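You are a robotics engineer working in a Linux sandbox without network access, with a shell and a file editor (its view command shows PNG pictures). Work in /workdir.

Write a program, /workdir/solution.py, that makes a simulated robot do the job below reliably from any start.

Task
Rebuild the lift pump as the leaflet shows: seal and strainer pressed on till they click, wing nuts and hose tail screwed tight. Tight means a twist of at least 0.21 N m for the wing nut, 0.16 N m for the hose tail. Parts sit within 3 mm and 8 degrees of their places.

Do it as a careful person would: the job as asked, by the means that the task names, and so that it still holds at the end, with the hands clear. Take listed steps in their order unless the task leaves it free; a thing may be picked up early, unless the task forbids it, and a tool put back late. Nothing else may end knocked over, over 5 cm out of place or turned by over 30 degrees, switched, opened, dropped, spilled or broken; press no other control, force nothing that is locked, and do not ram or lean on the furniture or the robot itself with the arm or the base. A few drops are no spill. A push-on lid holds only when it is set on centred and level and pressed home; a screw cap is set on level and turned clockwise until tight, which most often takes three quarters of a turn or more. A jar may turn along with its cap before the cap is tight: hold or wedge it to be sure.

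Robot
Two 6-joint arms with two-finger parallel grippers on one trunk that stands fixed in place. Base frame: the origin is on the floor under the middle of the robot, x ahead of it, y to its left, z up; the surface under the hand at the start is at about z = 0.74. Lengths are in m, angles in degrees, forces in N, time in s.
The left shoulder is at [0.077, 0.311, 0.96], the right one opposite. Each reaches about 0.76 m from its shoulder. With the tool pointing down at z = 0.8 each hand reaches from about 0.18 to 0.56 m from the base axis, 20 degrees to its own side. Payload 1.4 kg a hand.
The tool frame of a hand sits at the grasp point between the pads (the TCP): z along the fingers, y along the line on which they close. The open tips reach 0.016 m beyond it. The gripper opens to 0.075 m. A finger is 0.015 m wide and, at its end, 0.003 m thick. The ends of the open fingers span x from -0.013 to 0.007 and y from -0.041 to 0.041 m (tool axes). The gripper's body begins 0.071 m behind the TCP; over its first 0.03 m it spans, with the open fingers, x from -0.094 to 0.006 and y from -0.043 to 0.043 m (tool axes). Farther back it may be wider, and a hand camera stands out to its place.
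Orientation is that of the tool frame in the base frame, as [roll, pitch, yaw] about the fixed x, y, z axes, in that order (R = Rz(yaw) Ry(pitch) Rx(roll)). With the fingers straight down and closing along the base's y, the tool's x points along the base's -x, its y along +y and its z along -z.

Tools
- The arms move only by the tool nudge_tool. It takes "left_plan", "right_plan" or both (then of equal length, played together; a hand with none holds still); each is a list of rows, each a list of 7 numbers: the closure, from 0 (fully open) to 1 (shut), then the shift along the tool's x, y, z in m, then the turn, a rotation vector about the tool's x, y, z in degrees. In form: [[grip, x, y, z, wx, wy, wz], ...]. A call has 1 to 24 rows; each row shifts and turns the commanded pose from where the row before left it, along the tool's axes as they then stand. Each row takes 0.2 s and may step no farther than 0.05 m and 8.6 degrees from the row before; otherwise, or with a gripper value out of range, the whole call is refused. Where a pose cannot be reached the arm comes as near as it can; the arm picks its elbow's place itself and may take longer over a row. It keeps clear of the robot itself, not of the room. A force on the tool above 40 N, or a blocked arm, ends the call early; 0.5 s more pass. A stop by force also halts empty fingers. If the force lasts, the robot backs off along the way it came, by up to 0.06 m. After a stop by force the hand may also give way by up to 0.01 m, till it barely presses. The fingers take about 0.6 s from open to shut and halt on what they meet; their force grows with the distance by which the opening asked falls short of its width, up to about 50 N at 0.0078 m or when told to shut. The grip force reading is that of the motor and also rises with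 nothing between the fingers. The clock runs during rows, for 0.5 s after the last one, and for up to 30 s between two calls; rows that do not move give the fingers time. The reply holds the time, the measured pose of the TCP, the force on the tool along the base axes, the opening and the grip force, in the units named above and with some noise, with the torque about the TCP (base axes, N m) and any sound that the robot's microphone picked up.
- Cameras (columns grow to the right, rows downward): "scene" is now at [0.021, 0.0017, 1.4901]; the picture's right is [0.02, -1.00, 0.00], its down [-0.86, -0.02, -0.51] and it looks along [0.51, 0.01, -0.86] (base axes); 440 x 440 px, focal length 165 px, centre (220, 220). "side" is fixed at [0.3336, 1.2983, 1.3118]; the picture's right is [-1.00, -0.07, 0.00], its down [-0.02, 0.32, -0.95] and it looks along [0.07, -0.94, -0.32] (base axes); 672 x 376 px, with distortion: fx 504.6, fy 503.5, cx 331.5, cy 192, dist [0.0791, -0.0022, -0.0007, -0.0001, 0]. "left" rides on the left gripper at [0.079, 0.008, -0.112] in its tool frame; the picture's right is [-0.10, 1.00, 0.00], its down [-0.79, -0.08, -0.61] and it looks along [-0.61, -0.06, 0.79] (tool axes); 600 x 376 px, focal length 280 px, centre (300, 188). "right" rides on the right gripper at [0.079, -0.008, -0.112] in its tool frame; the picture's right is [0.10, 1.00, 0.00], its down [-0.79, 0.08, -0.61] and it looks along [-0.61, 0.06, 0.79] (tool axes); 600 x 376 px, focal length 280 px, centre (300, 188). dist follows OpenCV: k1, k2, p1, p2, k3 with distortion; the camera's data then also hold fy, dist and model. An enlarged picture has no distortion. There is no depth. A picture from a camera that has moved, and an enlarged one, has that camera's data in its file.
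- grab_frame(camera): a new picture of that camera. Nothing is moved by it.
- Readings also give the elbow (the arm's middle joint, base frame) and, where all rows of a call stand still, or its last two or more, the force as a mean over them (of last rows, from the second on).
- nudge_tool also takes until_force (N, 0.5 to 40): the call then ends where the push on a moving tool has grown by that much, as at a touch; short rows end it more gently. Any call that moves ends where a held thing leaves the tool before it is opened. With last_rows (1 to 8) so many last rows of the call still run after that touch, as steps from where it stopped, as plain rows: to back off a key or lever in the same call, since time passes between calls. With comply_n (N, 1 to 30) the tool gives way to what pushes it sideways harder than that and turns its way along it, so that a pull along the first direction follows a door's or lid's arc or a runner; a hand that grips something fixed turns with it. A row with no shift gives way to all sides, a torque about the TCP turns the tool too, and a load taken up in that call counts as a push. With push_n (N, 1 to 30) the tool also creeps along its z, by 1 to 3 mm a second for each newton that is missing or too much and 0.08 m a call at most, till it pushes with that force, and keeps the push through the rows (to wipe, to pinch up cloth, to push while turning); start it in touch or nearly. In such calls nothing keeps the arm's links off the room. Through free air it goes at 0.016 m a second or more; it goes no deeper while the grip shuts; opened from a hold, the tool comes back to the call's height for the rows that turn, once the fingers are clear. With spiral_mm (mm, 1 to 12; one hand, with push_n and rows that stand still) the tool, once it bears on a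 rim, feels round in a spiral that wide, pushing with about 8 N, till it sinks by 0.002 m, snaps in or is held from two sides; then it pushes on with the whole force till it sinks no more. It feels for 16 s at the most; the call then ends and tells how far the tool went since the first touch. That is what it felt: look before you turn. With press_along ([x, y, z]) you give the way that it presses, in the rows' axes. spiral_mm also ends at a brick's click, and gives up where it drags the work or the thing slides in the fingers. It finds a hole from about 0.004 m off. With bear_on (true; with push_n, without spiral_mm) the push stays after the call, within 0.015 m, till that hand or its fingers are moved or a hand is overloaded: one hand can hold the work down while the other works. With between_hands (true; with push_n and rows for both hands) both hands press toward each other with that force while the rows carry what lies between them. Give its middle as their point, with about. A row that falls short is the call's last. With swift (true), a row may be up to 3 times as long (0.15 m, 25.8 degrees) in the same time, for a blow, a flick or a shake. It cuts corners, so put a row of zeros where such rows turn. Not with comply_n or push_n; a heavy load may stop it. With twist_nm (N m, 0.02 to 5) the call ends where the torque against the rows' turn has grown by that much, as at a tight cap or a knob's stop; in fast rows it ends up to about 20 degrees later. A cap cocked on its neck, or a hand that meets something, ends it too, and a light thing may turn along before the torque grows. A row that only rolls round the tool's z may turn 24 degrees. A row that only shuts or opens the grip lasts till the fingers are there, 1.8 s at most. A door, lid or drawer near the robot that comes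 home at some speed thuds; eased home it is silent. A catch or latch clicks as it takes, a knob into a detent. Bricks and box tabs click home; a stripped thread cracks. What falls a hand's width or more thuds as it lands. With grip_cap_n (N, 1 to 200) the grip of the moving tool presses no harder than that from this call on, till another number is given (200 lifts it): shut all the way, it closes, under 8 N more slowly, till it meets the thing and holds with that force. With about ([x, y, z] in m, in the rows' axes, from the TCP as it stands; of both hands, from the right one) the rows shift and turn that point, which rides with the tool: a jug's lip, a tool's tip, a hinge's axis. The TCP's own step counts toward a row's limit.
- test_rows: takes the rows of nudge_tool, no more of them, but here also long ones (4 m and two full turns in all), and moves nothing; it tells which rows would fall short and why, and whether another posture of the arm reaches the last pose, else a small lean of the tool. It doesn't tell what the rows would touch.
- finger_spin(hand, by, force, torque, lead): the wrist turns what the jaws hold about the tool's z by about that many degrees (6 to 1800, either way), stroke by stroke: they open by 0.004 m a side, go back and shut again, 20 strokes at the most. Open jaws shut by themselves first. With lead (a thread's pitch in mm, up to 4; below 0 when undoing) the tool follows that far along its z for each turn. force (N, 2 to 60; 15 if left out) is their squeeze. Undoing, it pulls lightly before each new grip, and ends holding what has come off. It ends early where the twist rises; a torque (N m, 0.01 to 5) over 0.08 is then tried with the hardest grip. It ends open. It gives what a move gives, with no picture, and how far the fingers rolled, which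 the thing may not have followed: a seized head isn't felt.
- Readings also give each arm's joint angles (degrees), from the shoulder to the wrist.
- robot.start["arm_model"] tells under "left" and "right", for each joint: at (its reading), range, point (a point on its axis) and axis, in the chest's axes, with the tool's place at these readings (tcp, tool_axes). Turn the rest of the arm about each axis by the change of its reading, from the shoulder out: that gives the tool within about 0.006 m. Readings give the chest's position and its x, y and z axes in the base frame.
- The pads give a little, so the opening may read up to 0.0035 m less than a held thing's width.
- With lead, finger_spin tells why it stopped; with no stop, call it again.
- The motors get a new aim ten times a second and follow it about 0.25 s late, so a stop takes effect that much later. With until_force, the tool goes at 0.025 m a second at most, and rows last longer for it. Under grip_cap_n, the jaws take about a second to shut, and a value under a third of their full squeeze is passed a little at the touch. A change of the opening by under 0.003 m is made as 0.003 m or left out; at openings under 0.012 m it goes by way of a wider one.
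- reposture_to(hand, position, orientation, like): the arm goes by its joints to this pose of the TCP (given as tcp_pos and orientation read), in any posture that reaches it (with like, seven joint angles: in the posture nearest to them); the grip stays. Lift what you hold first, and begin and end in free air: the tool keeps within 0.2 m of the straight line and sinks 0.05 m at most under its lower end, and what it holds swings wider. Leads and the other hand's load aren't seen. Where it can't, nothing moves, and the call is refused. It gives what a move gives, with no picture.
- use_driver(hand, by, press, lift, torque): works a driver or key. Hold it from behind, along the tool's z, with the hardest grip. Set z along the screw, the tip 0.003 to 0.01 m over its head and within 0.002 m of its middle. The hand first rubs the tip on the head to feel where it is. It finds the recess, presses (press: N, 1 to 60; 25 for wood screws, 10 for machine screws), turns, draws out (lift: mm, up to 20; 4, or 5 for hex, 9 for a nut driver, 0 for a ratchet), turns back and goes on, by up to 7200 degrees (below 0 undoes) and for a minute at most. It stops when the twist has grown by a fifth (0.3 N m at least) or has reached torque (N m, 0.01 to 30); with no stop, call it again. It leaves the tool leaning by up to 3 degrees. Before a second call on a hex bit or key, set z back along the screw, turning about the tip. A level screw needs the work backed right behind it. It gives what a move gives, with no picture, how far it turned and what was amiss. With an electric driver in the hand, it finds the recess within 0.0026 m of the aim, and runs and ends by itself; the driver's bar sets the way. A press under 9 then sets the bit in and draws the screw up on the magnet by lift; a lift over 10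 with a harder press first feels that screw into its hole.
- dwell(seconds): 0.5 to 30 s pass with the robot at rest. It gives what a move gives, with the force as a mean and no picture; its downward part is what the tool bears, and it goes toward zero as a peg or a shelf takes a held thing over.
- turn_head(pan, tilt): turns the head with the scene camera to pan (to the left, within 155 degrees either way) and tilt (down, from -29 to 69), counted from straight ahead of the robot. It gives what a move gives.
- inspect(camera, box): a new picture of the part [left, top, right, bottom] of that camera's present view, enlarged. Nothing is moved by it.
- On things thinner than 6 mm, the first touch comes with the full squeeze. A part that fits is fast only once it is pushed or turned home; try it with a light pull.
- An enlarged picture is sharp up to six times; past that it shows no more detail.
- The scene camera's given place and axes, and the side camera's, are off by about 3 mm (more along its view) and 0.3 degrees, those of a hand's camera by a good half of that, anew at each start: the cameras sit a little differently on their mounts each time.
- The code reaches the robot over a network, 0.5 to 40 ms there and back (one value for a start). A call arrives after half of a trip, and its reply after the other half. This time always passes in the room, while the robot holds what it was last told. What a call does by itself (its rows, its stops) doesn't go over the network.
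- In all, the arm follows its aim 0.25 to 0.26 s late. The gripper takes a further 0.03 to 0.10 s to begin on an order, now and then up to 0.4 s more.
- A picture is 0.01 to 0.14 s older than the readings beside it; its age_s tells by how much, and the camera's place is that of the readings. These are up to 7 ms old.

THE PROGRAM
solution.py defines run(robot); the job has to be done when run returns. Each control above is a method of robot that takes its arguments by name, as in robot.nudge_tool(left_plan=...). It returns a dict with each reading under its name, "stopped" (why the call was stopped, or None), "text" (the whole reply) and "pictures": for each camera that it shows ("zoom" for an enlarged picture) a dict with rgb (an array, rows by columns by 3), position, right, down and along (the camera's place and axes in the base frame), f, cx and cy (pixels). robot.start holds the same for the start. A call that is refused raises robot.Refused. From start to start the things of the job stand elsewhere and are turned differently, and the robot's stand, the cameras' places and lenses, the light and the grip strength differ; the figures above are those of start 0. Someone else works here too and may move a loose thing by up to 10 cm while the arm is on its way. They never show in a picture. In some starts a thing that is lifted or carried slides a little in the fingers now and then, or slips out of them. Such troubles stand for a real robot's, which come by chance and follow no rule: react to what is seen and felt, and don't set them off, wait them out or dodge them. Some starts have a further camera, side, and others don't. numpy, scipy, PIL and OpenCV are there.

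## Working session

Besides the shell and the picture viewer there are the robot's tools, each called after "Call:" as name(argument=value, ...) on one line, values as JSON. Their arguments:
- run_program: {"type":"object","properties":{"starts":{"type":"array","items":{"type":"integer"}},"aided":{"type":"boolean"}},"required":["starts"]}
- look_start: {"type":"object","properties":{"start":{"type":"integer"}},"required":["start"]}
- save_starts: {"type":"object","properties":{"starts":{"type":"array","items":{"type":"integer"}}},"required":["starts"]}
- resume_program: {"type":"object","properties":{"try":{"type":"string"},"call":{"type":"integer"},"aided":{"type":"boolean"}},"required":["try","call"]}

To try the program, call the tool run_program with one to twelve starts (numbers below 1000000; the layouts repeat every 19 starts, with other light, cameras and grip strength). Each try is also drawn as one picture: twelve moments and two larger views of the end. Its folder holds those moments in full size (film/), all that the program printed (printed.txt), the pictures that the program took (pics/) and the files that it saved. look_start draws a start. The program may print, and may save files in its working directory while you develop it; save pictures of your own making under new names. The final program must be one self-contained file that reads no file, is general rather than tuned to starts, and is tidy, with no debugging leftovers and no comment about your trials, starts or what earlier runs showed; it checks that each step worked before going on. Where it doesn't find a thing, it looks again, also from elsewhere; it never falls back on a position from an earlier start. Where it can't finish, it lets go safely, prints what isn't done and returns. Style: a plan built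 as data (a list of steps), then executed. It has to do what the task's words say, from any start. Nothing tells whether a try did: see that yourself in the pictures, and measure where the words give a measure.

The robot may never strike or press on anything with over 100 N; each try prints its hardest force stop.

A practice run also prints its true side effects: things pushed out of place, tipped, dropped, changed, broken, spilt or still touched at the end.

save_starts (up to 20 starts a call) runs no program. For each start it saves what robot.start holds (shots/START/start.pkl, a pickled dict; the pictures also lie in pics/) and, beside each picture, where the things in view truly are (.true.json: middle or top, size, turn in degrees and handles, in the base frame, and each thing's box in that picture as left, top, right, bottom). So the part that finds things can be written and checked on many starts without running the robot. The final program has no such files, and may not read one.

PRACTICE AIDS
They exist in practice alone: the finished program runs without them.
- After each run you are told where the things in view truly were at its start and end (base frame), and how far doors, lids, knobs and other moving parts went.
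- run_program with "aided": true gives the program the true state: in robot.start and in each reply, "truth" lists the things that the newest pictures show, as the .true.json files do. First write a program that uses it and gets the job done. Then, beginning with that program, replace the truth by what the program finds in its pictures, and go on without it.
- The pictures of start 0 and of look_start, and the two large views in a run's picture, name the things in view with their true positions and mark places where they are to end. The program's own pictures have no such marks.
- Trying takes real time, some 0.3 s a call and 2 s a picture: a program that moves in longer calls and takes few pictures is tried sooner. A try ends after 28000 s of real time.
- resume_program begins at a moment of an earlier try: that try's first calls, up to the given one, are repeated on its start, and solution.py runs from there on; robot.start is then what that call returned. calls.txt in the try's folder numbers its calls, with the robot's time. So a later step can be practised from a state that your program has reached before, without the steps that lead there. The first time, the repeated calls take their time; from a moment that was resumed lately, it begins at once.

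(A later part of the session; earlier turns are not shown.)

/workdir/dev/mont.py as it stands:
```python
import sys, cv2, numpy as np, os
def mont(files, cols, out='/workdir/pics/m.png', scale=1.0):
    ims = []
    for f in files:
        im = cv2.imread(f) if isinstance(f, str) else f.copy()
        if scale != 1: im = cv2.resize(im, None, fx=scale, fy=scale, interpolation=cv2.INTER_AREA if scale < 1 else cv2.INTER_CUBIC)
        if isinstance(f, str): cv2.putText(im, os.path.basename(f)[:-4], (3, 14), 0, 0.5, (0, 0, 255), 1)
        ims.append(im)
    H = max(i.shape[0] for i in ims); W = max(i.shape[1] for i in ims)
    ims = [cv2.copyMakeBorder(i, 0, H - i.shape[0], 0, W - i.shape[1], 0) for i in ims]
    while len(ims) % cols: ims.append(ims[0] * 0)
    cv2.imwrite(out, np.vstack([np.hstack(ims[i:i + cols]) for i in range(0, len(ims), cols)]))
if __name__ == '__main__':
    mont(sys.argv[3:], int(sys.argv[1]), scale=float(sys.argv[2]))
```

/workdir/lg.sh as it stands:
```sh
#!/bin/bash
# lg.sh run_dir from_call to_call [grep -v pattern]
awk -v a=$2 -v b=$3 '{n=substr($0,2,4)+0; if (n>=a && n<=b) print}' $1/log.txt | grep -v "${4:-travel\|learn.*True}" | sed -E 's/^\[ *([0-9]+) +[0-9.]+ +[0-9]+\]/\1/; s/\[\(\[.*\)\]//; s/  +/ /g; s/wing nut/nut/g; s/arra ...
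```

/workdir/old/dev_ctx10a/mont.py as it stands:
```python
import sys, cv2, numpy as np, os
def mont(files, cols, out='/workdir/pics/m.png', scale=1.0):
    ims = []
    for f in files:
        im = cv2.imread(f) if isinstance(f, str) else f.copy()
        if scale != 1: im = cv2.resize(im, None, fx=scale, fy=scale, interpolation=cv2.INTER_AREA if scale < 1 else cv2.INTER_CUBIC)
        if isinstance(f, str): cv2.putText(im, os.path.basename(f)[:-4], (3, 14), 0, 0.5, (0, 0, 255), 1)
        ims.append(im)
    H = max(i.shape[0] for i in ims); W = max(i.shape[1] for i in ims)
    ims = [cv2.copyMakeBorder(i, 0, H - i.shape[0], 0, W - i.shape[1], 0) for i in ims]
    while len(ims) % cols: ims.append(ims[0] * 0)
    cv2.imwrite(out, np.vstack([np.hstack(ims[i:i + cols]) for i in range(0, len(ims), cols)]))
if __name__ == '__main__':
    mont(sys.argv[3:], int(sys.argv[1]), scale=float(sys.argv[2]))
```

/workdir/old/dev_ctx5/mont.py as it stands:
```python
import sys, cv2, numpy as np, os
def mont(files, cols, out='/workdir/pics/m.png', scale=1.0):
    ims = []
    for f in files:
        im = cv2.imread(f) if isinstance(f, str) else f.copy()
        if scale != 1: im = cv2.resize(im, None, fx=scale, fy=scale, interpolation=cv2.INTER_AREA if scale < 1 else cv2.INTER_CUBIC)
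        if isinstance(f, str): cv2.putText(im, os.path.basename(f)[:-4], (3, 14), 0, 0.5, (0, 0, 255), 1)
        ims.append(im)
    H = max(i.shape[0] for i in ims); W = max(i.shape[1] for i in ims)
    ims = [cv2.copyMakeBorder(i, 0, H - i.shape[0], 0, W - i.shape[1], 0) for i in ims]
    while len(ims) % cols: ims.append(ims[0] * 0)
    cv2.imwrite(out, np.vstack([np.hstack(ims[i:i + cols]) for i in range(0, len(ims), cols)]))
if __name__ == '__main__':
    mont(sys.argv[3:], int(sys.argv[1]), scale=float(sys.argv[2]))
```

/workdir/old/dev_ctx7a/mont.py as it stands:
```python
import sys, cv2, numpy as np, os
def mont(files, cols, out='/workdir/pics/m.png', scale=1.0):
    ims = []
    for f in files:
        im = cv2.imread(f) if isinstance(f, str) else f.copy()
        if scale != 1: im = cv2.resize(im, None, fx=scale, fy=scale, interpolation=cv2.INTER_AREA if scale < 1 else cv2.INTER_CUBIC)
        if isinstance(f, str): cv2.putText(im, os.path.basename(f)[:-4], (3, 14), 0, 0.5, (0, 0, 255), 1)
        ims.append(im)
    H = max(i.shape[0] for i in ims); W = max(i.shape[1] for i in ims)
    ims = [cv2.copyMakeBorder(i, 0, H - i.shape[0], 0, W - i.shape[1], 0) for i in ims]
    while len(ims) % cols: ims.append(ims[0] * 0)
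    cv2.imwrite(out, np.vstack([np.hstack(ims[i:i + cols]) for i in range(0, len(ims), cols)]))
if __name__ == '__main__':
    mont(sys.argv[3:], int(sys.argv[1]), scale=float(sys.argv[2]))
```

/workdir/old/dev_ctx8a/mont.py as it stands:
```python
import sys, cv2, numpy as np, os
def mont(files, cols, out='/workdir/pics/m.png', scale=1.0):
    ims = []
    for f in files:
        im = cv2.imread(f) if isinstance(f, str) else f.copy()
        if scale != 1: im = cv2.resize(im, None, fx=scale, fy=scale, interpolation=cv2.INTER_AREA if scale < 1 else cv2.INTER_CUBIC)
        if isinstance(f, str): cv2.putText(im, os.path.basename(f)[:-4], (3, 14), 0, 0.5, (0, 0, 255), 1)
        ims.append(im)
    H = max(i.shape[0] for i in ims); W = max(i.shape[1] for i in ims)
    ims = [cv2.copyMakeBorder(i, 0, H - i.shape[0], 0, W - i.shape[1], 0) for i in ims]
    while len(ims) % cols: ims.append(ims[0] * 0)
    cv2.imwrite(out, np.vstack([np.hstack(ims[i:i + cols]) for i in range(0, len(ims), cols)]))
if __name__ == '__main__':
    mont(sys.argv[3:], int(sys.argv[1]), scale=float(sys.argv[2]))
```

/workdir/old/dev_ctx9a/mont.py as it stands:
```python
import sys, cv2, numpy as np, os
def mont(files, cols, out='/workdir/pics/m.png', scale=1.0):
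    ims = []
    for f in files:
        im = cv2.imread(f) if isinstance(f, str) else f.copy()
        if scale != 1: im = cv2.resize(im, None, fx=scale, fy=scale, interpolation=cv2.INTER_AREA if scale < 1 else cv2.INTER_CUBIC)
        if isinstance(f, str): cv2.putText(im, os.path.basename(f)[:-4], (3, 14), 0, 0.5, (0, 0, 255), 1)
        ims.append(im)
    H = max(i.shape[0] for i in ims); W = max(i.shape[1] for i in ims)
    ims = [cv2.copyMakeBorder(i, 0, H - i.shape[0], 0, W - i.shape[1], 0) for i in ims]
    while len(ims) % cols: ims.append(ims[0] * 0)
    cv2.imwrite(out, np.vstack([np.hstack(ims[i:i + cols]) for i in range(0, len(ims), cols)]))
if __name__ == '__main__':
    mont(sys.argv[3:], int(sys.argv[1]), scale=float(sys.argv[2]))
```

Call:
run_program(starts=[40,41,43,46,47,51,91,92])

```text
start 40: the program ran to its end; ended at 1675 s after 1248 calls; force stops 0; side effects: none; picture: runs/036_start40/film.png
truly, at the start (base frame, m): pump impeller middle [0.42, 0.15, 0.769], turned -90.0 degrees; pump gasket middle [0.53, 0.134, 0.764], turned -90.0 degrees; pump cover middle [0.367, -0.227, 0.766], turned 114.0 degrees; valve poppet middle [0.519, 0.246, 0.773], turned -74.0 degrees; shaft seal middle [0.42, 0.085, 0.765], turned -90.0 degrees; wing nut middle [0.325, 0.088, 0.747], turned -122.0 degrees; wing nut middle [0.442, -0.339, 0.747], turned 68.0 degrees; wing nut middle [0.32, -0.054, 0.747], turned 82.0 degrees; inlet strainer middle [0.46, -0.215, 0.765], turned 76.0 degrees; hose tail middle [0.421, 0.287, 0.758], turned -1.0 degrees; pump motor middle [0.495, -0.02, 0.797], turned -90.0 degrees; lift pump kit board middle [0.495, -0.03, 0.753], turned -90.0 degrees
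truly, at the end (base frame, m): pump impeller middle [0.495, -0.03, 0.826], turned -90.0 degrees; pump gasket middle [0.495, -0.04, 0.822], turned -90.0 degrees; pump cover middle [0.499, -0.037, 0.839], turned -171.0 degrees; valve poppet middle [0.519, 0.246, 0.773], turned -74.0 degrees; shaft seal middle [0.495, -0.03, 0.814], turned -99.0 degrees; wing nut middle [0.533, -0.008, 0.84], turned 168.0 degrees; wing nut middle [0.457, -0.008, 0.84], turned 132.0 degrees; wing nut middle [0.495, -0.074, 0.841], turned -90.0 degrees; inlet strainer middle [0.398, -0.072, 0.765], turned 159.0 degrees; hose tail middle [0.421, 0.287, 0.758], turned -1.0 degrees; orange t-shirt middle [0.634, -0.472, 0.777], its own corners (two of the hem, then the upper outer ends) [[0.562, -0.471, 0.741], [0.633, -0.458, 0.742], [0.686, -0.561, 0.741], [0.585, -0.398, 0.742]], the middle of its top edge [0.723, -0.483, 0.745], 18% lying open; pump motor middle [0.495, -0.02, 0.797], turned -90.0 degrees
Trouble: the arm fell short
Trouble: the wing nut is not on its thread
Trouble: the arm fell short
Trouble: the wing nut is not on its thread
Trouble: the fingers missed the wing nut
Trouble: the strainer does not go on
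Trouble: the strainer does not go on
Trouble: the strainer does not go on
Trouble: the strainer does not go on
Trouble: the strainer does not go on
Not done: strainer, poppet, hose tail

start 41: the program ran to its end; ended at 1262 s after 934 calls; force stops 0; side effects: none; picture: runs/036_start41/film.png
truly, at the start (base frame, m): pump impeller middle [0.42, 0.15, 0.769], turned -90.0 degrees; pump gasket middle [0.53, 0.134, 0.764], turned -90.0 degrees; pump cover middle [0.33, -0.041, 0.757], turned -136.0 degrees; valve poppet middle [0.343, 0.207, 0.759], turned 71.0 degrees; shaft seal middle [0.42, 0.085, 0.765], turned -90.0 degrees; wing nut middle [0.631, -0.098, 0.749], turned -103.0 degrees; wing nut middle [0.539, -0.344, 0.747], turned -11.0 degrees; wing nut middle [0.451, -0.258, 0.761], turned 142.0 degrees; inlet strainer middle [0.582, -0.241, 0.765], turned 124.0 degrees; hose tail middle [0.641, 0.225, 0.758], turned 81.0 degrees; pump motor middle [0.495, -0.02, 0.797], turned -90.0 degrees; lift pump kit board middle [0.495, -0.03, 0.753], turned -90.0 degrees
truly, at the end (base frame, m): pump impeller middle [0.495, -0.031, 0.826], turned -93.0 degrees; pump gasket middle [0.495, -0.041, 0.822], turned -90.0 degrees; pump cover middle [0.495, -0.041, 0.836], turned -90.0 degrees; valve poppet middle [0.495, 0.032, 0.833], turned 59.0 degrees; shaft seal middle [0.495, -0.03, 0.814], turned -95.0 degrees; wing nut middle [0.457, -0.008, 0.84], turned -9.0 degrees; wing nut middle [0.533, -0.009, 0.84], turned -96.0 degrees; wing nut middle [0.495, -0.074, 0.84], turned 178.0 degrees; inlet strainer middle [0.495, -0.03, 0.849], turned 152.0 degrees; hose tail middle [0.495, 0.032, 0.848], turned 132.0 degrees;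 orange t-shirt middle [0.634, -0.472, 0.777], its own corners (two of the hem, then the upper outer ends) [[0.562, -0.471, 0.741], [0.633, -0.458, 0.742], [0.686, -0.561, 0.741], [0.585, -0.398, 0.742]], the middle of its top edge [0.723, -0.483, 0.745], 18% lying open
Trouble: stopped in row 9 (left hand): the held thing left the tool; the commanded pose is now the measured one
Trouble: stopped in row 9 (right hand): the held thing left the tool; the commanded pose is now the measured one
The pump is rebuilt.

start 43: the program ran to its end; ended at 1175 s after 834 calls; force stops 0; side effects: none; picture: runs/036_start43/film.png
truly, at the start (base frame, m): pump impeller middle [0.32, 0.2, 0.769], turned -90.0 degrees; pump gasket middle [0.43, 0.184, 0.764], turned -90.0 degrees; pump cover middle [0.332, -0.224, 0.766], turned -43.0 degrees; valve poppet middle [0.244, 0.236, 0.759], turned -81.0 degrees; shaft seal middle [0.32, 0.135, 0.765], turned -90.0 degrees; wing nut middle [0.242, -0.118, 0.747], turned -136.0 degrees; wing nut middle [0.5, -0.057, 0.761], turned 166.0 degrees; wing nut middle [0.28, -0.071, 0.761], turned -131.0 degrees; inlet strainer middle [0.489, 0.061, 0.765], turned -13.0 degrees; hose tail middle [0.512, 0.251, 0.772], turned 131.0 degrees; pump motor middle [0.395, 0.03, 0.797], turned -90.0 degrees; lift pump kit board middle [0.395, 0.02, 0.753], turned -90.0 degrees; lift pump leaflet middle [0.662, -0.006, 0.873], turned -94.0 degrees; orange t-shirt middle [0.534, -0.422, 0.777], its own corners (two of the hem, then the upper outer ends) [[0.462, -0.421, 0.741], [0.533, -0.408, 0.742], [0.586, -0.511, 0.741], [0.485, -0.348, 0.742]], the middle of its top edge [0.623, -0.433, 0.745], 18% lying open
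truly, at the end (base frame, m): pump impeller middle [0.395, 0.02, 0.826], turned -92.0 degrees; pump gasket middle [0.395, 0.009, 0.822], turned -90.0 degrees; pump cover middle [0.405, 0.026, 0.836], turned 30.0 degrees; valve poppet middle [0.395, 0.082, 0.833], turned -94.0 degrees; shaft seal middle [0.395, 0.02, 0.814], turned -95.0 degrees; wing nut middle [0.357, 0.042, 0.84], turned -54.0 degrees; wing nut middle [0.395, -0.024, 0.84], turned -66.0 degrees; wing nut middle [0.433, 0.042, 0.84], turned -55.0 degrees; inlet strainer middle [0.395, 0.021, 0.849], turned -46.0 degrees; hose tail middle [0.396, 0.082, 0.848], turned -67.0 degrees; orange t-shirt middle [0.534, -0.422, 0.777], its own corners (two of the hem, then the upper outer ends) [[0.462, -0.421, 0.741], [0.533, -0.408, 0.742], [0.586, -0.511, 0.741], [0.485, -0.348, 0.742]], the middle of its top edge [0.623, -0.433, 0.745], 18% lying open; pump motor middle [0.395, 0.03, 0.797], turned -90.0 degrees; lift pump kit board middle [0.395, 0.02, 0.753], turned -90.0 degrees
Trouble: stopped in row 1 (right hand): the held thing left the tool; the commanded pose is now the measured one
Trouble: stopped in row 1 (right hand): the held thing left the tool; the commanded pose is now the measured one
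Trouble: stopped in row 4 (left hand): the held thing left the tool; the commanded pose is now the measured one
The pump is rebuilt.

start 46: the program ran to its end; ended at 725 s after 510 calls; force stops 0; side effects: none; picture: runs/036_start46/film.png
truly, at the start (base frame, m): pump impeller middle [0.32, 0.2, 0.769], turned -90.0 degrees; pump gasket middle [0.43, 0.184, 0.764], turned -90.0 degrees; pump cover middle [0.394, -0.115, 0.766], turned -88.0 degrees; valve poppet middle [0.243, 0.292, 0.759], turned -168.0 degrees; shaft seal middle [0.32, 0.135, 0.765], turned -90.0 degrees; wing nut middle [0.252, 0.193, 0.747], turned 56.0 degrees; wing nut middle [0.338, -0.268, 0.761], turned -153.0 degrees; wing nut middle [0.506, -0.055, 0.761], turned 180.0 degrees; inlet strainer middle [0.246, -0.225, 0.751], turned 101.0 degrees; hose tail middle [0.346, 0.331, 0.763], turned 8.0 degrees; pump motor middle [0.395, 0.03, 0.797], turned -90.0 degrees; lift pump kit board middle [0.395, 0.02, 0.753], turned -90.0 degrees; orange t-shirt middle [0.534, -0.422, 0.777], its own corners (two of the hem, then the upper outer ends) [[0.462, -0.421, 0.741], [0.533, -0.408, 0.742], [0.586, -0.511, 0.741], [0.485, -0.348, 0.742]], the middle of its top edge [0.623, -0.433, 0.745], 18% lying open; lift pump leaflet middle [0.684, -0.013, 0.873], turned -97.0 degrees
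truly, at the end (base frame, m): pump impeller middle [0.395, 0.02, 0.826], turned -93.0 degrees; pump gasket middle [0.395, 0.009, 0.822], turned -90.0 degrees; pump cover middle [0.395, 0.01, 0.836], turned -90.0 degrees; valve poppet middle [0.243, 0.292, 0.759], turned -168.0 degrees; shaft seal middle [0.395, 0.02, 0.814], turned -92.0 degrees; wing nut middle [0.366, -0.198, 0.76], turned 14.0 degrees; wing nut middle [0.365, -0.116, 0.761], turned -35.0 degrees; wing nut middle [0.395, -0.024, 0.84], turned -68.0 degrees; inlet strainer middle [0.246, -0.225, 0.751], turned 101.0 degrees; hose tail middle [0.347, 0.331, 0.763], turned 8.0 degrees; orange t-shirt middle [0.534, -0.422, 0.777], its own corners (two of the hem, then the upper outer ends) [[0.462, -0.421, 0.741], [0.533, -0.408, 0.742], [0.586, -0.511, 0.741], [0.485, -0.348, 0.742]], the middle of its top edge [0.623, -0.433, 0.745], 18% lying open; pump motor middle [0.395, 0.03, 0.797], turned -90.0 degrees; lift pump kit board middle [0.395, 0.02, 0.753], turned -90.0 degrees
Trouble: stopped in row 3 (right hand): the held thing left the tool; the commanded pose is now the measured one
Trouble: stopped in row 1 (left hand): the held thing left the tool; the commanded pose is now the measured one
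Trouble: stopped in row 2 (right hand): the held thing left the tool; the commanded pose is now the measured one
Trouble: stopped in row 1 (right hand): the held thing left the tool; the commanded pose is now the measured one
Trouble: stopped in row 1 (right hand): the held thing left the tool; the commanded pose is now the measured one
Trouble: the wing nut is not where it was
Not done: wing nut, wing nut, strainer, poppet, hose tail

start 47: the program ran to its end; ended at 1357 s after 892 calls; force stops 0; side effects: none; picture: runs/036_start47/film.png
truly, at the start (base frame, m): pump impeller middle [0.42, 0.2, 0.769], turned -90.0 degrees; pump gasket middle [0.53, 0.184, 0.764], turned -90.0 degrees; pump cover middle [0.507, -0.162, 0.766], turned -40.0 degrees; valve poppet middle [0.632, 0.304, 0.759], turned 95.0 degrees; shaft seal middle [0.42, 0.135, 0.765], turned -90.0 degrees; wing nut middle [0.348, -0.201, 0.747], turned 9.0 degrees; wing nut middle [0.386, -0.094, 0.761], turned -94.0 degrees; wing nut middle [0.346, -0.28, 0.747], turned 70.0 degrees; inlet strainer middle [0.459, -0.295, 0.751], turned -129.0 degrees; hose tail middle [0.575, 0.257, 0.772], turned 103.0 degrees; pump motor middle [0.495, 0.03, 0.797], turned -90.0 degrees; lift pump kit board middle [0.495, 0.02, 0.753], turned -90.0 degrees
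truly, at the end (base frame, m): pump impeller middle [0.495, 0.02, 0.826], turned -94.0 degrees; pump gasket middle [0.495, 0.009, 0.822], turned -90.0 degrees; pump cover middle [0.505, 0.026, 0.836], turned 30.0 degrees; valve poppet middle [0.632, 0.304, 0.759], turned 95.0 degrees; shaft seal middle [0.495, 0.02, 0.814], turned -103.0 degrees; wing nut middle [0.458, 0.035, 0.843], turned 5.0 degrees; wing nut middle [0.533, 0.042, 0.84], turned 69.0 degrees; wing nut middle [0.495, -0.024, 0.84], turned 164.0 degrees; inlet strainer middle [0.459, -0.295, 0.751], turned -129.0 degrees; hose tail middle [0.575, 0.257, 0.772], turned 103.0 degrees; orange t-shirt middle [0.634, -0.422, 0.777], its own corners (two of the hem, then the upper outer ends) [[0.562, -0.421, 0.741], [0.633, -0.408, 0.742], [0.686, -0.511, 0.741], [0.585, -0.348, 0.742]], the middle of its top edge [0.723, -0.433, 0.745], 18% lying open; pump motor middle [0.495, 0.03, 0.797], turned -90.0 degrees
Trouble: the arm fell short
Trouble: the wing nut is not home
Trouble: no wing nut is to be found
Trouble: no wing nut is to be found
Trouble: no wing nut is to be found
Trouble: no wing nut is to be found
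Not done: wing nut, strainer, poppet, hose tail

start 51: the program ran to its end; ended at 1069 s after 728 calls; force stops 0; side effects: none; picture: runs/036_start51/film.png
truly, at the start (base frame, m): pump impeller middle [0.32, 0.2, 0.769], turned -90.0 degrees; pump gasket middle [0.43, 0.184, 0.764], turned -90.0 degrees; pump cover middle [0.248, -0.141, 0.761], turned -7.0 degrees; valve poppet middle [0.251, 0.322, 0.759], turned 6.0 degrees; shaft seal middle [0.32, 0.135, 0.765], turned -90.0 degrees; wing nut middle [0.238, -0.223, 0.747], turned -112.0 degrees; wing nut middle [0.471, -0.304, 0.747], turned 168.0 degrees; wing nut middle [0.285, -0.291, 0.747], turned -179.0 degrees; inlet strainer middle [0.504, -0.252, 0.765], turned 60.0 degrees; hose tail middle [0.477, 0.265, 0.772], turned 177.0 degrees; pump motor middle [0.395, 0.03, 0.797], turned -90.0 degrees; lift pump kit board middle [0.395, 0.02, 0.753], turned -90.0 degrees; orange t-shirt middle [0.534, -0.422, 0.777], its own corners (two of the hem, then the upper outer ends) [[0.462, -0.421, 0.741], [0.533, -0.408, 0.742], [0.586, -0.511, 0.741], [0.485, -0.348, 0.742]], the middle of its top edge [0.623, -0.433, 0.745], 18% lying open; lift pump leaflet middle [0.679, -0.025, 0.873], turned -90.0 degrees
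truly, at the end (base frame, m): pump impeller middle [0.394, 0.02, 0.826], turned -92.0 degrees; pump gasket middle [0.394, 0.009, 0.822], turned -90.0 degrees; pump cover middle [0.395, 0.009, 0.836], turned -90.0 degrees; valve poppet middle [0.394, 0.082, 0.833], turned -8.0 degrees; shaft seal middle [0.395, 0.02, 0.814], turned -94.0 degrees; wing nut middle [0.395, -0.024, 0.84], turned 30.0 degrees; wing nut middle [0.433, 0.042, 0.84], turned -17.0 degrees; wing nut middle [0.357, 0.042, 0.84], turned -144.0 degrees; inlet strainer middle [0.395, 0.02, 0.849], turned 94.0 degrees; hose tail middle [0.395, 0.082, 0.848], turned -124.0 degrees; orange t-shirt middle [0.534, -0.422, 0.777], its own corners (two of the hem, then the upper outer ends) [[0.462, -0.421, 0.741], [0.533, -0.408, 0.742], [0.586, -0.511, 0.741], [0.485, -0.348, 0.742]], the middle of its top edge [0.623, -0.433, 0.745], 18% lying open; pump motor middle [0.395, 0.03, 0.797], turned -90.0 degrees; lift pump kit board middle [0.395, 0.02, 0.753], turned -90.0 degrees
The pump is rebuilt.

start 91: the program ran to its end; ended at 1028 s after 800 calls; force stops 0; side effects: none; picture: runs/036_start91/film.png
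truly, at the start (base frame, m): pump impeller middle [0.47, 0.2, 0.769], turned -90.0 degrees; pump gasket middle [0.58, 0.184, 0.764], turned -90.0 degrees; pump cover middle [0.392, -0.032, 0.757], turned 78.0 degrees; valve poppet middle [0.654, 0.324, 0.759], turned -160.0 degrees; shaft seal middle [0.47, 0.135, 0.765], turned -90.0 degrees; wing nut middle [0.404, -0.141, 0.747], turned -18.0 degrees; wing nut middle [0.63, -0.249, 0.761], turned -76.0 degrees; wing nut middle [0.501, -0.201, 0.761], turned -112.0 degrees; inlet strainer middle [0.361, -0.229, 0.751], turned 104.0 degrees; hose tail middle [0.618, 0.268, 0.772], turned 111.0 degrees; pump motor middle [0.545, 0.03, 0.797], turned -90.0 degrees; lift pump kit board middle [0.545, 0.02, 0.753], turned -90.0 degrees
truly, at the end (base frame, m): pump impeller middle [0.545, 0.02, 0.826], turned -93.0 degrees; pump gasket middle [0.545, 0.009, 0.822], turned -90.0 degrees; pump cover middle [0.555, 0.026, 0.836], turned 30.0 degrees; valve poppet middle [0.654, 0.324, 0.759], turned -160.0 degrees; shaft seal middle [0.545, 0.02, 0.814], turned -101.0 degrees; wing nut middle [0.748, 0.105, 0.747], turned -77.0 degrees; wing nut middle [0.583, 0.042, 0.84], turned 95.0 degrees; wing nut middle [0.545, -0.024, 0.84], turned 16.0 degrees; inlet strainer middle [0.361, -0.229, 0.751], turned 104.0 degrees; hose tail middle [0.618, 0.268, 0.772], turned 111.0 degrees; orange t-shirt middle [0.684, -0.422, 0.777], its own corners (two of the hem, then the upper outer ends) [[0.612, -0.421, 0.741], [0.683, -0.408, 0.742], [0.736, -0.511, 0.741], [0.635, -0.348, 0.742]], the middle of its top edge [0.773, -0.433, 0.745], 18% lying open
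Trouble: stopped in row 4 (left hand): the held thing left the tool; the commanded pose is now the measured one
Trouble: the wing nut cannot be got at
Trouble: the wing nut cannot be got at
Trouble: the wing nut cannot be got at
Trouble: the wing nut cannot be got at
Trouble: the wing nut cannot be got at
Not done: wing nut, strainer, poppet, hose tail

start 92: the program ran to its end; ended at 1296 s after 890 calls; force stops 0; side effects: none; picture: runs/036_start92/film.png
truly, at the start (base frame, m): pump impeller middle [0.27, 0.2, 0.769], turned -90.0 degrees; pump gasket middle [0.38, 0.184, 0.764], turned -90.0 degrees; pump cover middle [0.388, -0.243, 0.766], turned -106.0 degrees; valve poppet middle [0.304, 0.365, 0.759], turned 46.0 degrees; shaft seal middle [0.27, 0.135, 0.765], turned -90.0 degrees; wing nut middle [0.462, 0.117, 0.761], turned 9.0 degrees; wing nut middle [0.234, -0.062, 0.761], turned -76.0 degrees; wing nut middle [0.169, 0.032, 0.747], turned 100.0 degrees; inlet strainer middle [0.511, -0.03, 0.751], turned -139.0 degrees; hose tail middle [0.462, 0.331, 0.758], turned 40.0 degrees; pump motor middle [0.345, 0.03, 0.797], turned -90.0 degrees; lift pump kit board middle [0.345, 0.02, 0.753], turned -90.0 degrees; lift pump leaflet middle [0.629, -0.004, 0.873], turned -95.0 degrees; orange t-shirt middle [0.484, -0.422, 0.777], its own corners (two of the hem, then the upper outer ends) [[0.412, -0.421, 0.741], [0.483, -0.408, 0.742], [0.536, -0.511, 0.741], [0.435, -0.348, 0.742]], the middle of its top edge [0.573, -0.433, 0.745], 18% lying open
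truly, at the end (base frame, m): pump impeller middle [0.345, 0.02, 0.826], turned -93.0 degrees; pump gasket middle [0.346, 0.009, 0.822], turned -90.0 degrees; pump cover middle [0.346, 0.009, 0.836], turned -90.0 degrees; valve poppet middle [0.345, 0.082, 0.833], turned -15.0 degrees; shaft seal middle [0.345, 0.02, 0.814], turned -84.0 degrees; wing nut middle [0.345, -0.024, 0.84], turned 86.0 degrees; wing nut middle [0.383, 0.042, 0.84], turned -49.0 degrees; wing nut middle [0.307, 0.042, 0.84], turned -133.0 degrees; inlet strainer middle [0.346, 0.02, 0.849], turned -172.0 degrees; hose tail middle [0.345, 0.082, 0.848], turned 114.0 degrees; orange t-shirt middle [0.484, -0.422, 0.777], its own corners (two of the hem, then the upper outer ends) [[0.412, -0.421, 0.741], [0.483, -0.408, 0.742], [0.536, -0.511, 0.741], [0.435, -0.348, 0.742]], the middle of its top edge [0.573, -0.433, 0.745], 18% lying open; pump motor middle [0.345, 0.03, 0.797], turned -90.0 degrees; lift pump kit board middle [0.345, 0.02, 0.753], turned -90.0 degrees
Trouble: stopped in row 1 (right hand): the held thing left the tool; the commanded pose is now the measured one
Trouble: the arm fell short
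Trouble: the arm fell short
Trouble: the arm fell short
Trouble: it found no way there; nothing moved
The pump is rebuilt.
```

```bash
cd /workdir; tail -12 mon.txt; pkill -f "seq 1 200"; for s in 40 46 47 91; do echo "== $s"; grep "STEP\|!!" runs/036_start$s/log.txt | grep -v "torque grew" | cut -c1-130; done
```

```text
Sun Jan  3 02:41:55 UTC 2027
Mem:            3984         353        3650          13         210        3631
USER       PID %CPU %MEM    VSZ   RSS TTY      STAT START   TIME COMMAND
root         1  0.2  0.3  67216 15024 ?        S<Ll Jan01   5:07 /process_api --firecracker-init --addr 0.0.0.0:2024 --max-ws-buff
agent      450  0.0  0.1   6224  5288 ?        Ss   Jan01   0:01 bash /dev/fd/3
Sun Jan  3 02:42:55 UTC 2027
Mem:            3984         329        3698          13         162        3655
USER       PID %CPU %MEM    VSZ   RSS TTY      STAT START   TIME COMMAND
root         1  0.2  0.3  67216 15024 ?        S<Ll Jan01   5:07 /process_api --firecracker-init --addr 0.0.0.0:2024 --max-ws-buff
agent      450  0.0  0.1   6224  5288 ?        Ss   Jan01   0:01 bash /dev/fd/3
== 40
[  39   63.5  227]  STEP 0 seal again 0
[  84  110.2  290]  STEP 1 impeller again 0
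[ 119  158.3  360]  STEP 2 gasket again 0
[ 150  193.1  417]  STEP 3 cover again 0
[ 182  230.8  479]  STEP 4 wing nut again 0
[ 311  425.5 1063]  STEP 5 wing nut again 0
[ 377  518.6 1224]      !! run Stopped the arm fell short 
[ 382  525.8 1229]  STEP 5 wing nut again 1
[ 391  537.2 1242]   !! screw Trouble the wing nut is not on its thread 
[ 395  544.9 1248]  STEP 5 wing nut again 2
[ 434  610.8 1406]      !! run Stopped the arm fell short 
[ 439  618.2 1411]  STEP 5 wing nut again 3
[ 448  629.7 1424]   !! screw Trouble the wing nut is not on its thread 
[ 452  637.5 1429]  STEP 5 wing nut again 4
[ 683  896.1 2233]  STEP 6 wing nut again 0
[ 696  918.0 2269]   !! take Trouble the fingers missed the wing nut 
[ 700  923.5 2274]  STEP 6 wing nut again 1
[ 834 1133.9 2849]  STEP 7 strainer again 0
[ 902 1223.3 3129]   !! put_on Trouble the strainer does not go on 
[ 912 1236.2 3153]  STEP 7 strainer again 1
[ 983 1326.9 3455]   !! put_on Trouble the strainer does not go on 
[ 993 1340.3 3476]  STEP 7 strainer again 2
[1071 1443.5 3759]   !! put_on Trouble the strainer does not go on 
[1081 1457.0 3779]  STEP 7 strainer again 3
[1153 1550.2 4065]   !! put_on Trouble the strainer does not go on 
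[1163 1563.6 4084]  STEP 7 strainer again 4
[1238 1661.5 4389]   !! put_on Trouble the strainer does not go on 
== 46
[  41   63.3  229]  STEP 0 seal again 0
[  82  109.1  292]  STEP 1 impeller again 0
[ 114  142.9  362]  STEP 2 gasket again 0
[ 142  169.9  411]  STEP 3 cover again 0
[ 172  203.6  471]  STEP 4 wing nut again 0
[ 219  287.0  594]      !! run Stopped stopped in row 3 (right hand): the held thing left the tool; the commanded pose is now the 
[ 223  292.3  599]  STEP 4 wing nut again 1
[ 379  521.2 1350]  STEP 5 wing nut again 0
[ 393  549.3 1386]       !! run Stopped stopped in row 1 (left hand): the held thing left the tool; the commanded pose is now the 
[ 398  558.0 1395]  STEP 5 wing nut again 1
[ 440  623.0 1501]      !! run Stopped stopped in row 2 (right hand): the held thing left the tool; the commanded pose is now the 
[ 441  624.0 1504]     !! run Stopped stopped in row 1 (right hand): the held thing left the tool; the commanded pose is now the m
[ 446  630.6 1513]  STEP 5 wing nut again 2
[ 493  703.6 1636]       !! run Stopped stopped in row 1 (right hand): the held thing left the tool; the commanded pose is now the
[ 498  710.6 1646]  STEP 5 wing nut again 3
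[ 507  720.9 1657]  !! carry_out Trouble the wing nut is not where it was 
== 47
[  41   63.4  202]  STEP 0 seal again 0
[  88  113.2  268]  STEP 1 impeller again 0
[ 122  150.2  336]  STEP 2 gasket again 0
[ 150  177.2  380]  STEP 3 cover again 0
[ 179  211.0  436]  STEP 4 wing nut again 0
[ 364  486.2 1355]  STEP 5 wing nut again 0
[ 418  559.8 1478]       !! run Stopped the arm fell short 
[ 423  567.6 1484]  STEP 5 wing nut again 1
[ 553  773.0 1960]  STEP 6 wing nut again 0
[ 631  877.8 2123]  !! carry_out Trouble the wing nut is not home 
[ 634  885.2 2128]  STEP 6 wing nut again 1
[ 697  998.2 2248]   !! locate Trouble no wing nut is to be found 
[ 700 1002.2 2251]  STEP 6 wing nut again 2
[ 759 1116.3 2363]   !! locate Trouble no wing nut is to be found 
[ 762 1120.6 2366]  STEP 6 wing nut again 3
[ 824 1236.9 2489]   !! locate Trouble no wing nut is to be found 
[ 827 1240.9 2491]  STEP 6 wing nut again 4
[ 889 1353.4 2610]   !! locate Trouble no wing nut is to be found 
== 91
[  39   61.4  216]  STEP 0 seal again 0
[  83  109.8  289]  STEP 1 impeller again 0
[ 117  150.6  367]  STEP 2 gasket again 0
[ 145  178.3  411]  STEP 3 cover again 0
[ 177  216.6  475]  STEP 4 wing nut again 0
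[ 228  286.1  589]       !! run Stopped stopped in row 4 (left hand): the held thing left the tool; the commanded pose is now the 
[ 233  293.5  595]  STEP 4 wing nut again 1
[ 520  638.5 1850]  STEP 5 wing nut again 0
[ 707  905.3 2472]       !! run Stopped stopped in row 1 (left hand): the held thing left the tool; the commanded pose is now the 
[ 761  950.9 2601]  STEP 6 wing nut again 0
[ 773  977.6 2641]  !! carry_out Trouble the wing nut cannot be got at 
[ 776  984.4 2646]  STEP 6 wing nut again 1
[ 779  988.5 2652]  !! carry_out Trouble the wing nut cannot be got at 
[ 782  995.3 2656]  STEP 6 wing nut again 2
[ 785  999.4 2662]  !! carry_out Trouble the wing nut cannot be got at 
[ 788 1006.3 2667]  STEP 6 wing nut again 3
[ 791 1010.4 2673]  !! carry_out Trouble the wing nut cannot be got at 
[ 794 1017.3 2677]  STEP 6 wing nut again 4
[ 797 1021.4 2683]  !! carry_out Trouble the wing nut cannot be got at 
```

```bash
cd /workdir; W=210 ./lg.sh runs/036_start46 172 250 "try \|learn"
```

```text
172 on seat cover True 0.61 [-0.56 0.52 0.44 0.14 -0.07 -0.22] .9] yaw 45 tilt 20 side -1 [] o032
172 STEP 4 nut again 0
172 LOCATE nut
173 travel left p [265. 193.1 840.7] yaw -27 tilt -0 side 0
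178 sight True nut mid [260.3 195.4 747.1] tilt 87 yaw 57 moved [-0.34 -0.94 -0.47 7.17 -3.88 3.4 ] ['0.43/0.76/0.70', '0.43/0.77/0.70'] [] o033
178 choose ('right', 'p [266.4 189.2 759.2] yaw 147 tilt 37 side -9', 'w 29/35', ([ 3, 0, 13]), 'detour', '', 'c39 1.5s')
179 travel right p [266.4 189.2 804.2] yaw 147 tilt 37 side -9
183 sight True nut mid [258.3 196.1 746.4] tilt 90 yaw 57 moved [-2. 0.66 -0.23 -6.71 7.71 0.11] ['0.39/0.35/0.41'] o034
183 choose ('left', 'p [255.2 193.2 758.9] yaw 12 tilt -0 side 0', 'w 28/44', ([-3. , 0. , 12.5]), 'detour', 'rough', 'c41 2.6s')
184 travel left p [255.2 193.2 803.9] yaw 12 tilt -0 side 0
188 sight True nut mid [259.3 196.5 746.5] tilt 93 yaw 57 moved [0.95 0.19 0.59 4.41 0.93 0.73] ['0.28/0.73/0.59'] o035
188 choose ('left', 'p [258.9 194.4 758.8] yaw -0 tilt -0 side 0', 'w 29/45', ([-3. , 0. , 12.5]), 'detour', 'rough', 'c35 1.7s')
188 TAKE nut mid [259.3 196.5 746.5] tilt 93 yaw 57
191 sight True nut mid [260.1 195.8 746.6] tilt 91 yaw 56 moved [ 0.92 -0.38 -0.17 -0.82 -2.02 -1.71] ['0.45/0.63/0.67'] o036
194 grip left 0.0 -> 28.1
196 held True nut 0.35 [-0.55 -0.23 -0.75 2.98 -1.23 0.31] open 28.1 world nut mid [261.7 195.8 787.3] tilt 90 yaw 57 [] o037
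196 SET DOWN
196 travel left p [374.4 -73.1 797.2] yaw -133 tilt -0 side 0
203 set down nut mid [375. -75. 761.] tilt 90 yaw -76
203 LOCATE nut
204 travel right p [381.2 -69.3 854.3] yaw 36 tilt -0 side 0
209 sight True nut mid [378.3 -75.5 760.7] tilt 114 yaw -82 moved [ 2.69 -1.77 3.53 8.44 -22.93 -6.23] ['0.34/0.73/0.55', '0.38/0.74/0.63'] [] o038
209 choose ('right', 'p [368.5 -77.5 768.2] yaw 8 tilt 54 side 4', 'w 29/45', ([ 3, 0, 11]), 'detour', '', 'c31 0.3s')
210 travel right p [368.5 -77.5 813.2] yaw 8 tilt 54 side 4
212 sight False nut mid [378.3 -75.5 760.7] tilt 114 yaw -82 moved [0. 0. 0. 0. 0. 0.] ['0.18/0.27/0.07'] o039
213 sight True nut mid [379.5 -74.5 760.5] tilt 91 yaw -76 moved [ 1.82 2.27 -3.86 9.4 25.12 9.79] ['0.16/0.26/0.03', '0.42/0.35/0.42'] [] o040
213 choose ('right', 'p [368.8 -77.2 768.2] yaw 14 tilt 51 side 1', 'w 29/45', ([ 1, 0, 11]), 'detour', '', 'c24 0.3s')
213 TAKE nut mid [379.5 -74.5 760.5] tilt 91 yaw -76
216 sight True nut mid [378.3 -74.9 760.8] tilt 90 yaw -78 moved [-1.18 -0.62 0.18 0.1 0.96 -1.21] ['0.37/0.12/0.28'] o041
218 grip right 0.0 -> 27.7
219 <nudge_tool {}> stopped in row 3 (right hand): the held thing left the tool; the commanded pose is now the measured one
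219 !! run Stopped stopped in row 3 (right hand): the held thing left the tool; the commanded pose is now the measured one 
219 RECOVER
223 STEP 4 nut again 1
223 LOCATE nut
224 travel right p [491.2 -66.7 850.8] yaw 28 tilt 20 side 0
228 sight True nut mid [509.9 -53.5 760.9] tilt 92 yaw -180 moved [ -2.67 0.28 -0.67 3.28 -15.14 2.39] ['0.38/0.61/0.60', '0.42/0.64/0.59'] [] o042
228 choose ('left', 'p [510.2 -42.4 768.4] yaw -90 tilt 52 side -2', 'w 29/45', ([ 1, 0, 11]), 'detour', '', 'c25 0.2s')
229 travel left p [510.2 -42.4 813.4] yaw -90 tilt 52 side -2
232 sight True nut mid [510. -53.8 760.7] tilt 89 yaw 180 moved [ 0.06 -0.37 -0.54 2.04 -3.58 0.18] ['0.38/0.39/0.42'] o043
232 choose ('left', 'p [509.7 -43. 768.6] yaw -90 tilt 49 side 1', 'w 29/45', ([ 1, 0, 11]), 'detour', '', 'c24 0.2s')
232 TAKE nut mid [510. -53.8 760.7] tilt 89 yaw 180
235 sight True nut mid [510. -53.5 760.5] tilt 90 yaw 179 moved [-0.08 0.39 -0.11 -0.09 -0.88 -0.72] ['0.47/0.26/0.43'] o044
237 grip left 0.0 -> 28.5
239 held True nut 0.43 [ 1.51 -0.97 0. 2.91 -0.14 1.51] open 28.5 world nut mid [510.9 -53.6 796.2] tilt 89 yaw 176 [] o045
239 SET DOWN
239 travel left p [379.6 155.5 801. ] yaw 47 tilt -30 side -0
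248 set down nut mid [375. 150. 763.5] tilt 0 yaw -60
248 LOCATE nut
249 travel left p [381.4 146.4 856.8] yaw -26 tilt -0 side 0
```

```bash
cd /workdir; W=210 ./lg.sh runs/036_start46 379 510 "try \|learn\|strainer mid\|poppet mid\|tail mid"
```

```text
379 on seat nut True 0.44 [ -0.13 -0.13 -0.14 0.4 0.54 111.64] .2] yaw 21 tilt 15 side -0 [] o066
379 STEP 5 nut again 0
379 LOCATE nut
379 travel right p [ 351.9 -264.8 854. ] yaw 7 tilt -0 side 0
383 sight True nut mid [ 345.4 -264.6 760.4] tilt 93 yaw -154 moved [ 1.63 0.86 -0.25 -10.57 20.95 -2.27] ['0.33/0.63/0.53', '0.46/0.71/0.68'] [] o067
383 choose ('left', 'p [ 340.6 -254.4 767.7] yaw -63 tilt 53 side -2', 'w 29/45', ([ 1, 0, 11]), 'detour', '', 'c24 0.3s')
384 travel left p [ 340.6 -254.4 812.7] yaw -63 tilt 53 side -2
387 sight True nut mid [ 344.4 -265.7 760.2] tilt 93 yaw -153 moved [-0.88 -1.04 -0.25 0.63 -0.62 0.82] ['0.35/0.38/0.37'] o068
387 choose ('left', 'p [ 339.4 -255.6 767.5] yaw -63 tilt 53 side -1', 'w 29/45', ([ 1, 0, 11]), 'detour', '', 'c24 0.2s')
387 TAKE nut mid [ 344.4 -265.7 760.2] tilt 93 yaw -153
390 sight True nut mid [ 345.9 -267.9 761. ] tilt 88 yaw -152 moved [ 1.45 -2.26 0.17 3.7 2.13 -0.41] ['0.39/0.14/0.31'] o069
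393 <nudge_tool {'grip_cap_n': 18}> stopped in row 1 (left hand): the held thing left the tool; the commanded pose is now the measured one
393 !! run Stopped stopped in row 1 (left hand): the held thing left the tool; the commanded pose is now the measured one 
393 RECOVER
398 STEP 5 nut again 1
398 LOCATE nut
398 travel right p [ 352.7 -268.2 854.4] yaw 6 tilt -0 side 0
401 sight True nut mid [ 344.4 -252.7 760.3] tilt 120 yaw 158 moved [ -9.06 16.07 4.34 -31.4 -21.45 -42.91] ['0.16/0.14/0.06', '0.42/0.54/0.54'] [] o070
401 choose ('right', 'p [ 346.3 -247.3 771.8] yaw 68 tilt -0 side -1', 'w 29/45', ([ 3, 0, 13]), 'detour', '', 'c34 0.3s')
402 travel right p [ 346.3 -247.3 816.8] yaw 68 tilt -0 side -1
404 sight True nut mid [ 344.4 -252.3 760.3] tilt 120 yaw 159 moved [ 0.31 0.29 -0.05 0.87 1.97 0.67] ['0.34/0.42/0.40'] o071
404 choose ('right', 'p [ 346.6 -247. 771.8] yaw 69 tilt -0 side 1', 'w 29/45', ([ 3, 0, 13]), 'detour', '', 'c34 0.2s')
404 TAKE nut mid [ 344.4 -252.3 760.3] tilt 120 yaw 159
407 sight True nut mid [ 345. -252.9 760.7] tilt 119 yaw 159 moved [ 0.46 -0.69 0.2 0.78 -1.22 -0.14] ['0.35/0.27/0.32'] o072
410 grip right 0.0 -> 28.9
412 held True nut 0.39 [-0.09 0.59 0.06 1.38 -0.97 1.22] open 28.9 world nut mid [ 345.5 -252.4 798.4] tilt 119 yaw -22 [] o073
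412 SET DOWN
412 travel right p [ 399.7 -200.3 798.5] yaw -77 tilt 25 side 0
419 set down nut mid [ 400. -200. 761.] tilt 90 yaw -169
419 LOCATE nut
420 travel right p [ 407.4 -196.4 854.3] yaw 17 tilt -0 side 0
424 sight True nut mid [ 404.1 -195.8 760.3] tilt 94 yaw 13 moved [ 4.08 4.2 -0.09 33.37 -158.26 -4.92] ['0.31/0.59/0.48', '0.36/0.65/0.54'] [] o074
424 choose ('right', 'p [ 405.4 -200.8 771.4] yaw -78 tilt -34 side -1', 'w 29/45', ([-4.5, 0. , 10.5]), 'detour', '', 'c27 0.3s')
425 travel right p [ 405.4 -200.8 816.4] yaw -78 tilt -34 side -1
427 sight True nut mid [ 403.3 -195.9 761. ] tilt 91 yaw 12 moved [-0.74 -0.09 0.31 -2.36 1.31 -0.6 ] ['0.38/0.75/0.64'] o075
427 choose ('right', 'p [ 404.8 -200.4 772.2] yaw -79 tilt -31 side -3', 'w 29/45', ([-4.5, 0. , 10.5]), 'detour', '', 'c27 0.3s')
427 TAKE nut mid [ 403.3 -195.9 761. ] tilt 91 yaw 12
430 sight True nut mid [ 403.9 -196.3 761.4] tilt 91 yaw 12 moved [ 0.56 -0.42 0.44 -0.15 0.22 -0.03] ['0.41/0.78/0.70'] o076
433 grip right 0.0 -> 28.9
435 held True nut 0.35 [-1.93 -0.14 -0.91 0.66 0.4 -0.34] open 28.9 world nut mid [ 404.8 -195.5 799.9] tilt 92 yaw -167 [] o077
435 SET DOWN
435 travel right p [ 342.2 -132.2 795.3] yaw 43 tilt 45 side -0
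440 <nudge_tool {}> stopped in row 2 (right hand): the held thing left the tool; the commanded pose is now the measured one
440 !! run Stopped stopped in row 2 (right hand): the held thing left the tool; the commanded pose is now the measured one 
440 RECOVER
441 <nudge_tool {}> stopped in row 1 (right hand): the held thing left the tool; the commanded pose is now the measured one
441 !! run Stopped stopped in row 1 (right hand): the held thing left the tool; the commanded pose is now the measured one 
441 RECOVER
446 STEP 5 nut again 2
446 LOCATE nut
455 SURVEY board [401.81 22.11 754. ] -0.2 leaflet [600. -1.] -7 o078
455 nut mid [368.6 -77.5 760.3] tilt 117 yaw -47
455 nut mid [ 371.5 -113.4 760.6] tilt 92 yaw -31
455 runners-up [('strainer', ([279., 170., 771.])), ('hose tail', ([313., 256., 780.])), ('hose tail', ([311., 192., 779.])), ('nut', ([187., 451., 747.])), ('nut', ([194., 395., 749.]))]
456 travel right p [375.9 -71.4 854.1] yaw 36 tilt -0 side 0
460 sight True nut mid [368.9 -78.2 760.3] tilt 116 yaw -52 moved [ 0.8 -1.22 -0. 0.34 0.71 -4.27] ['0.40/0.71/0.65', '0.41/0.71/0.67'] [] o079
460 choose ('right', 'p [364.3 -81.8 771.9] yaw 38 tilt 26 side -0', 'w 29/39', ([ 3, 0, 13]), 'detour', '', 'c38 1.0s')
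461 travel right p [364.3 -81.8 816.9] yaw 38 tilt 26 side -0
463 sight True nut mid [370.1 -76.9 760. ] tilt 116 yaw -52 moved [ 1.04 1.53 -0.38 -3.33 -1.87 -0.42] ['0.36/0.66/0.63'] o080
463 choose ('right', 'p [365. -79.8 771.7] yaw 38 tilt 26 side -4', 'w 29/45', ([ 3, 0, 13]), 'detour', '', 'c35 0.4s')
464 TAKE nut mid [370.1 -76.9 760. ] tilt 116 yaw -52
467 sight True nut mid [369.3 -77.5 760.1] tilt 116 yaw -54 moved [-0.6 -0.79 0.02 -0.66 -0.53 -1.71] ['0.42/0.24/0.35'] o081
469 grip right 0.0 -> 28.9
471 held True nut 0.34 [ 2.27 -0.39 0.68 -1.29 0.85 1.68] open 28.9 world nut mid [368. -76.6 797.7] tilt 115 yaw -53 [] o082
471 SET DOWN
471 travel right p [ 376.5 -173.4 799.7] yaw 43 tilt 0 side 0
479 set down nut mid [ 375. -175. 761.] tilt 90 yaw -49
479 LOCATE nut
480 travel right p [ 381.3 -170.5 854.3] yaw 22 tilt -0 side 0
484 sight True nut mid [ 376.3 -177.7 761. ] tilt 90 yaw -48 moved [ 1.22 -2.6 -0.07 14.98 14.03 0.72] ['0.28/0.63/0.45', '0.36/0.66/0.58'] [] o083
484 choose ('right', 'p [ 368.6 -185.3 768.9] yaw 42 tilt 50 side 4', 'w 29/45', ([ 1, 0, 11]), 'detour', '', 'c24 0.2s')
485 travel right p [ 368.6 -185.3 813.9] yaw 42 tilt 50 side 4
487 sight True nut mid [ 376.3 -177.6 760.7] tilt 89 yaw -49 moved [ 0.07 -0.05 -0.35 -1.41 -0.99 -1.11] ['0.38/0.40/0.42'] o084
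487 choose ('right', 'p [ 368.3 -184.9 768.6] yaw 41 tilt 49 side 2', 'w 29/45', ([ 1, 0, 11]), 'detour', '', 'c23 0.2s')
487 TAKE nut mid [ 376.3 -177.6 760.7] tilt 89 yaw -49
490 sight True nut mid [ 376.6 -177.2 760.4] tilt 90 yaw -48 moved [ 0.24 0.49 -0.2 -0.23 -0.97 0.85] ['0.34/0.21/0.29'] o085
493 <nudge_tool {'grip_cap_n': 18}> stopped in row 1 (right hand): the held thing left the tool; the commanded pose is now the measured one
493 !! run Stopped stopped in row 1 (right hand): the held thing left the tool; the commanded pose is now the measured one 
493 RECOVER
498 STEP 5 nut again 3
498 LOCATE nut
499 travel right p [ 382.8 -172.3 853.9] yaw 22 tilt -0 side 0
503 sight True nut mid [ 371.6 -195.5 759.9] tilt 121 yaw 15 moved [-14.22 -16.77 4.39 25.22 -27.08 56.33] ['0.08/0.15/0.02', '0.36/0.57/0.52'] [] o086
503 choose ('right', 'p [ 373. -201.2 771.3] yaw -75 tilt -1 side 1', 'w 29/45', ([ 3, 0, 13]), 'detour', '', 'c35 0.3s')
504 travel right p [ 373. -201.2 816.3] yaw -75 tilt -1 side 1
506 sight False nut mid [ 371.6 -195.5 759.9] tilt 121 yaw 15 moved [0. 0. 0. 0. 0. 0.] ['0.33/0.04/0.15'] o087
507 sight False nut mid [ 371.6 -195.5 759.9] tilt 121 yaw 15 moved [0. 0. 0. 0. 0. 0.] ['0.33/0.04/0.15', '0.39/0.05/0.19'] [] o088
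507 !! carry_out Trouble the nut is not where it was 
507 RECOVER
510 END
```

```bash
cd /workdir; d=runs/036_start46; python3 dev/mont.py 3 0.7 $d/o041*.jpg $d/o044*.jpg $d/o069*.jpg $d/o085*.jpg $d/o077*.jpg $d/o087*.jpg; sed -n '216,220p;390,394p;435,442p;490,494p' $d/calls.txt | cut -c1-260
```

```text
216 281.6 s inspect
217 282.8 s nudge_tool
218 284.8 s nudge_tool
219 287.0 s nudge_tool
220 287.7 s nudge_tool
390 544.7 s inspect
391 545.8 s nudge_tool
392 546.9 s nudge_tool
393 549.3 s nudge_tool
394 550.1 s nudge_tool
435 611.9 s inspect
436 618.8 s nudge_tool
437 618.8 s grab_frame
438 618.8 s inspect
439 621.3 s nudge_tool
440 623.0 s nudge_tool
441 624.0 s nudge_tool
442 624.7 s nudge_tool
490 699.6 s inspect
491 700.5 s nudge_tool
492 701.6 s nudge_tool
493 703.6 s nudge_tool
494 704.5 s nudge_tool
```

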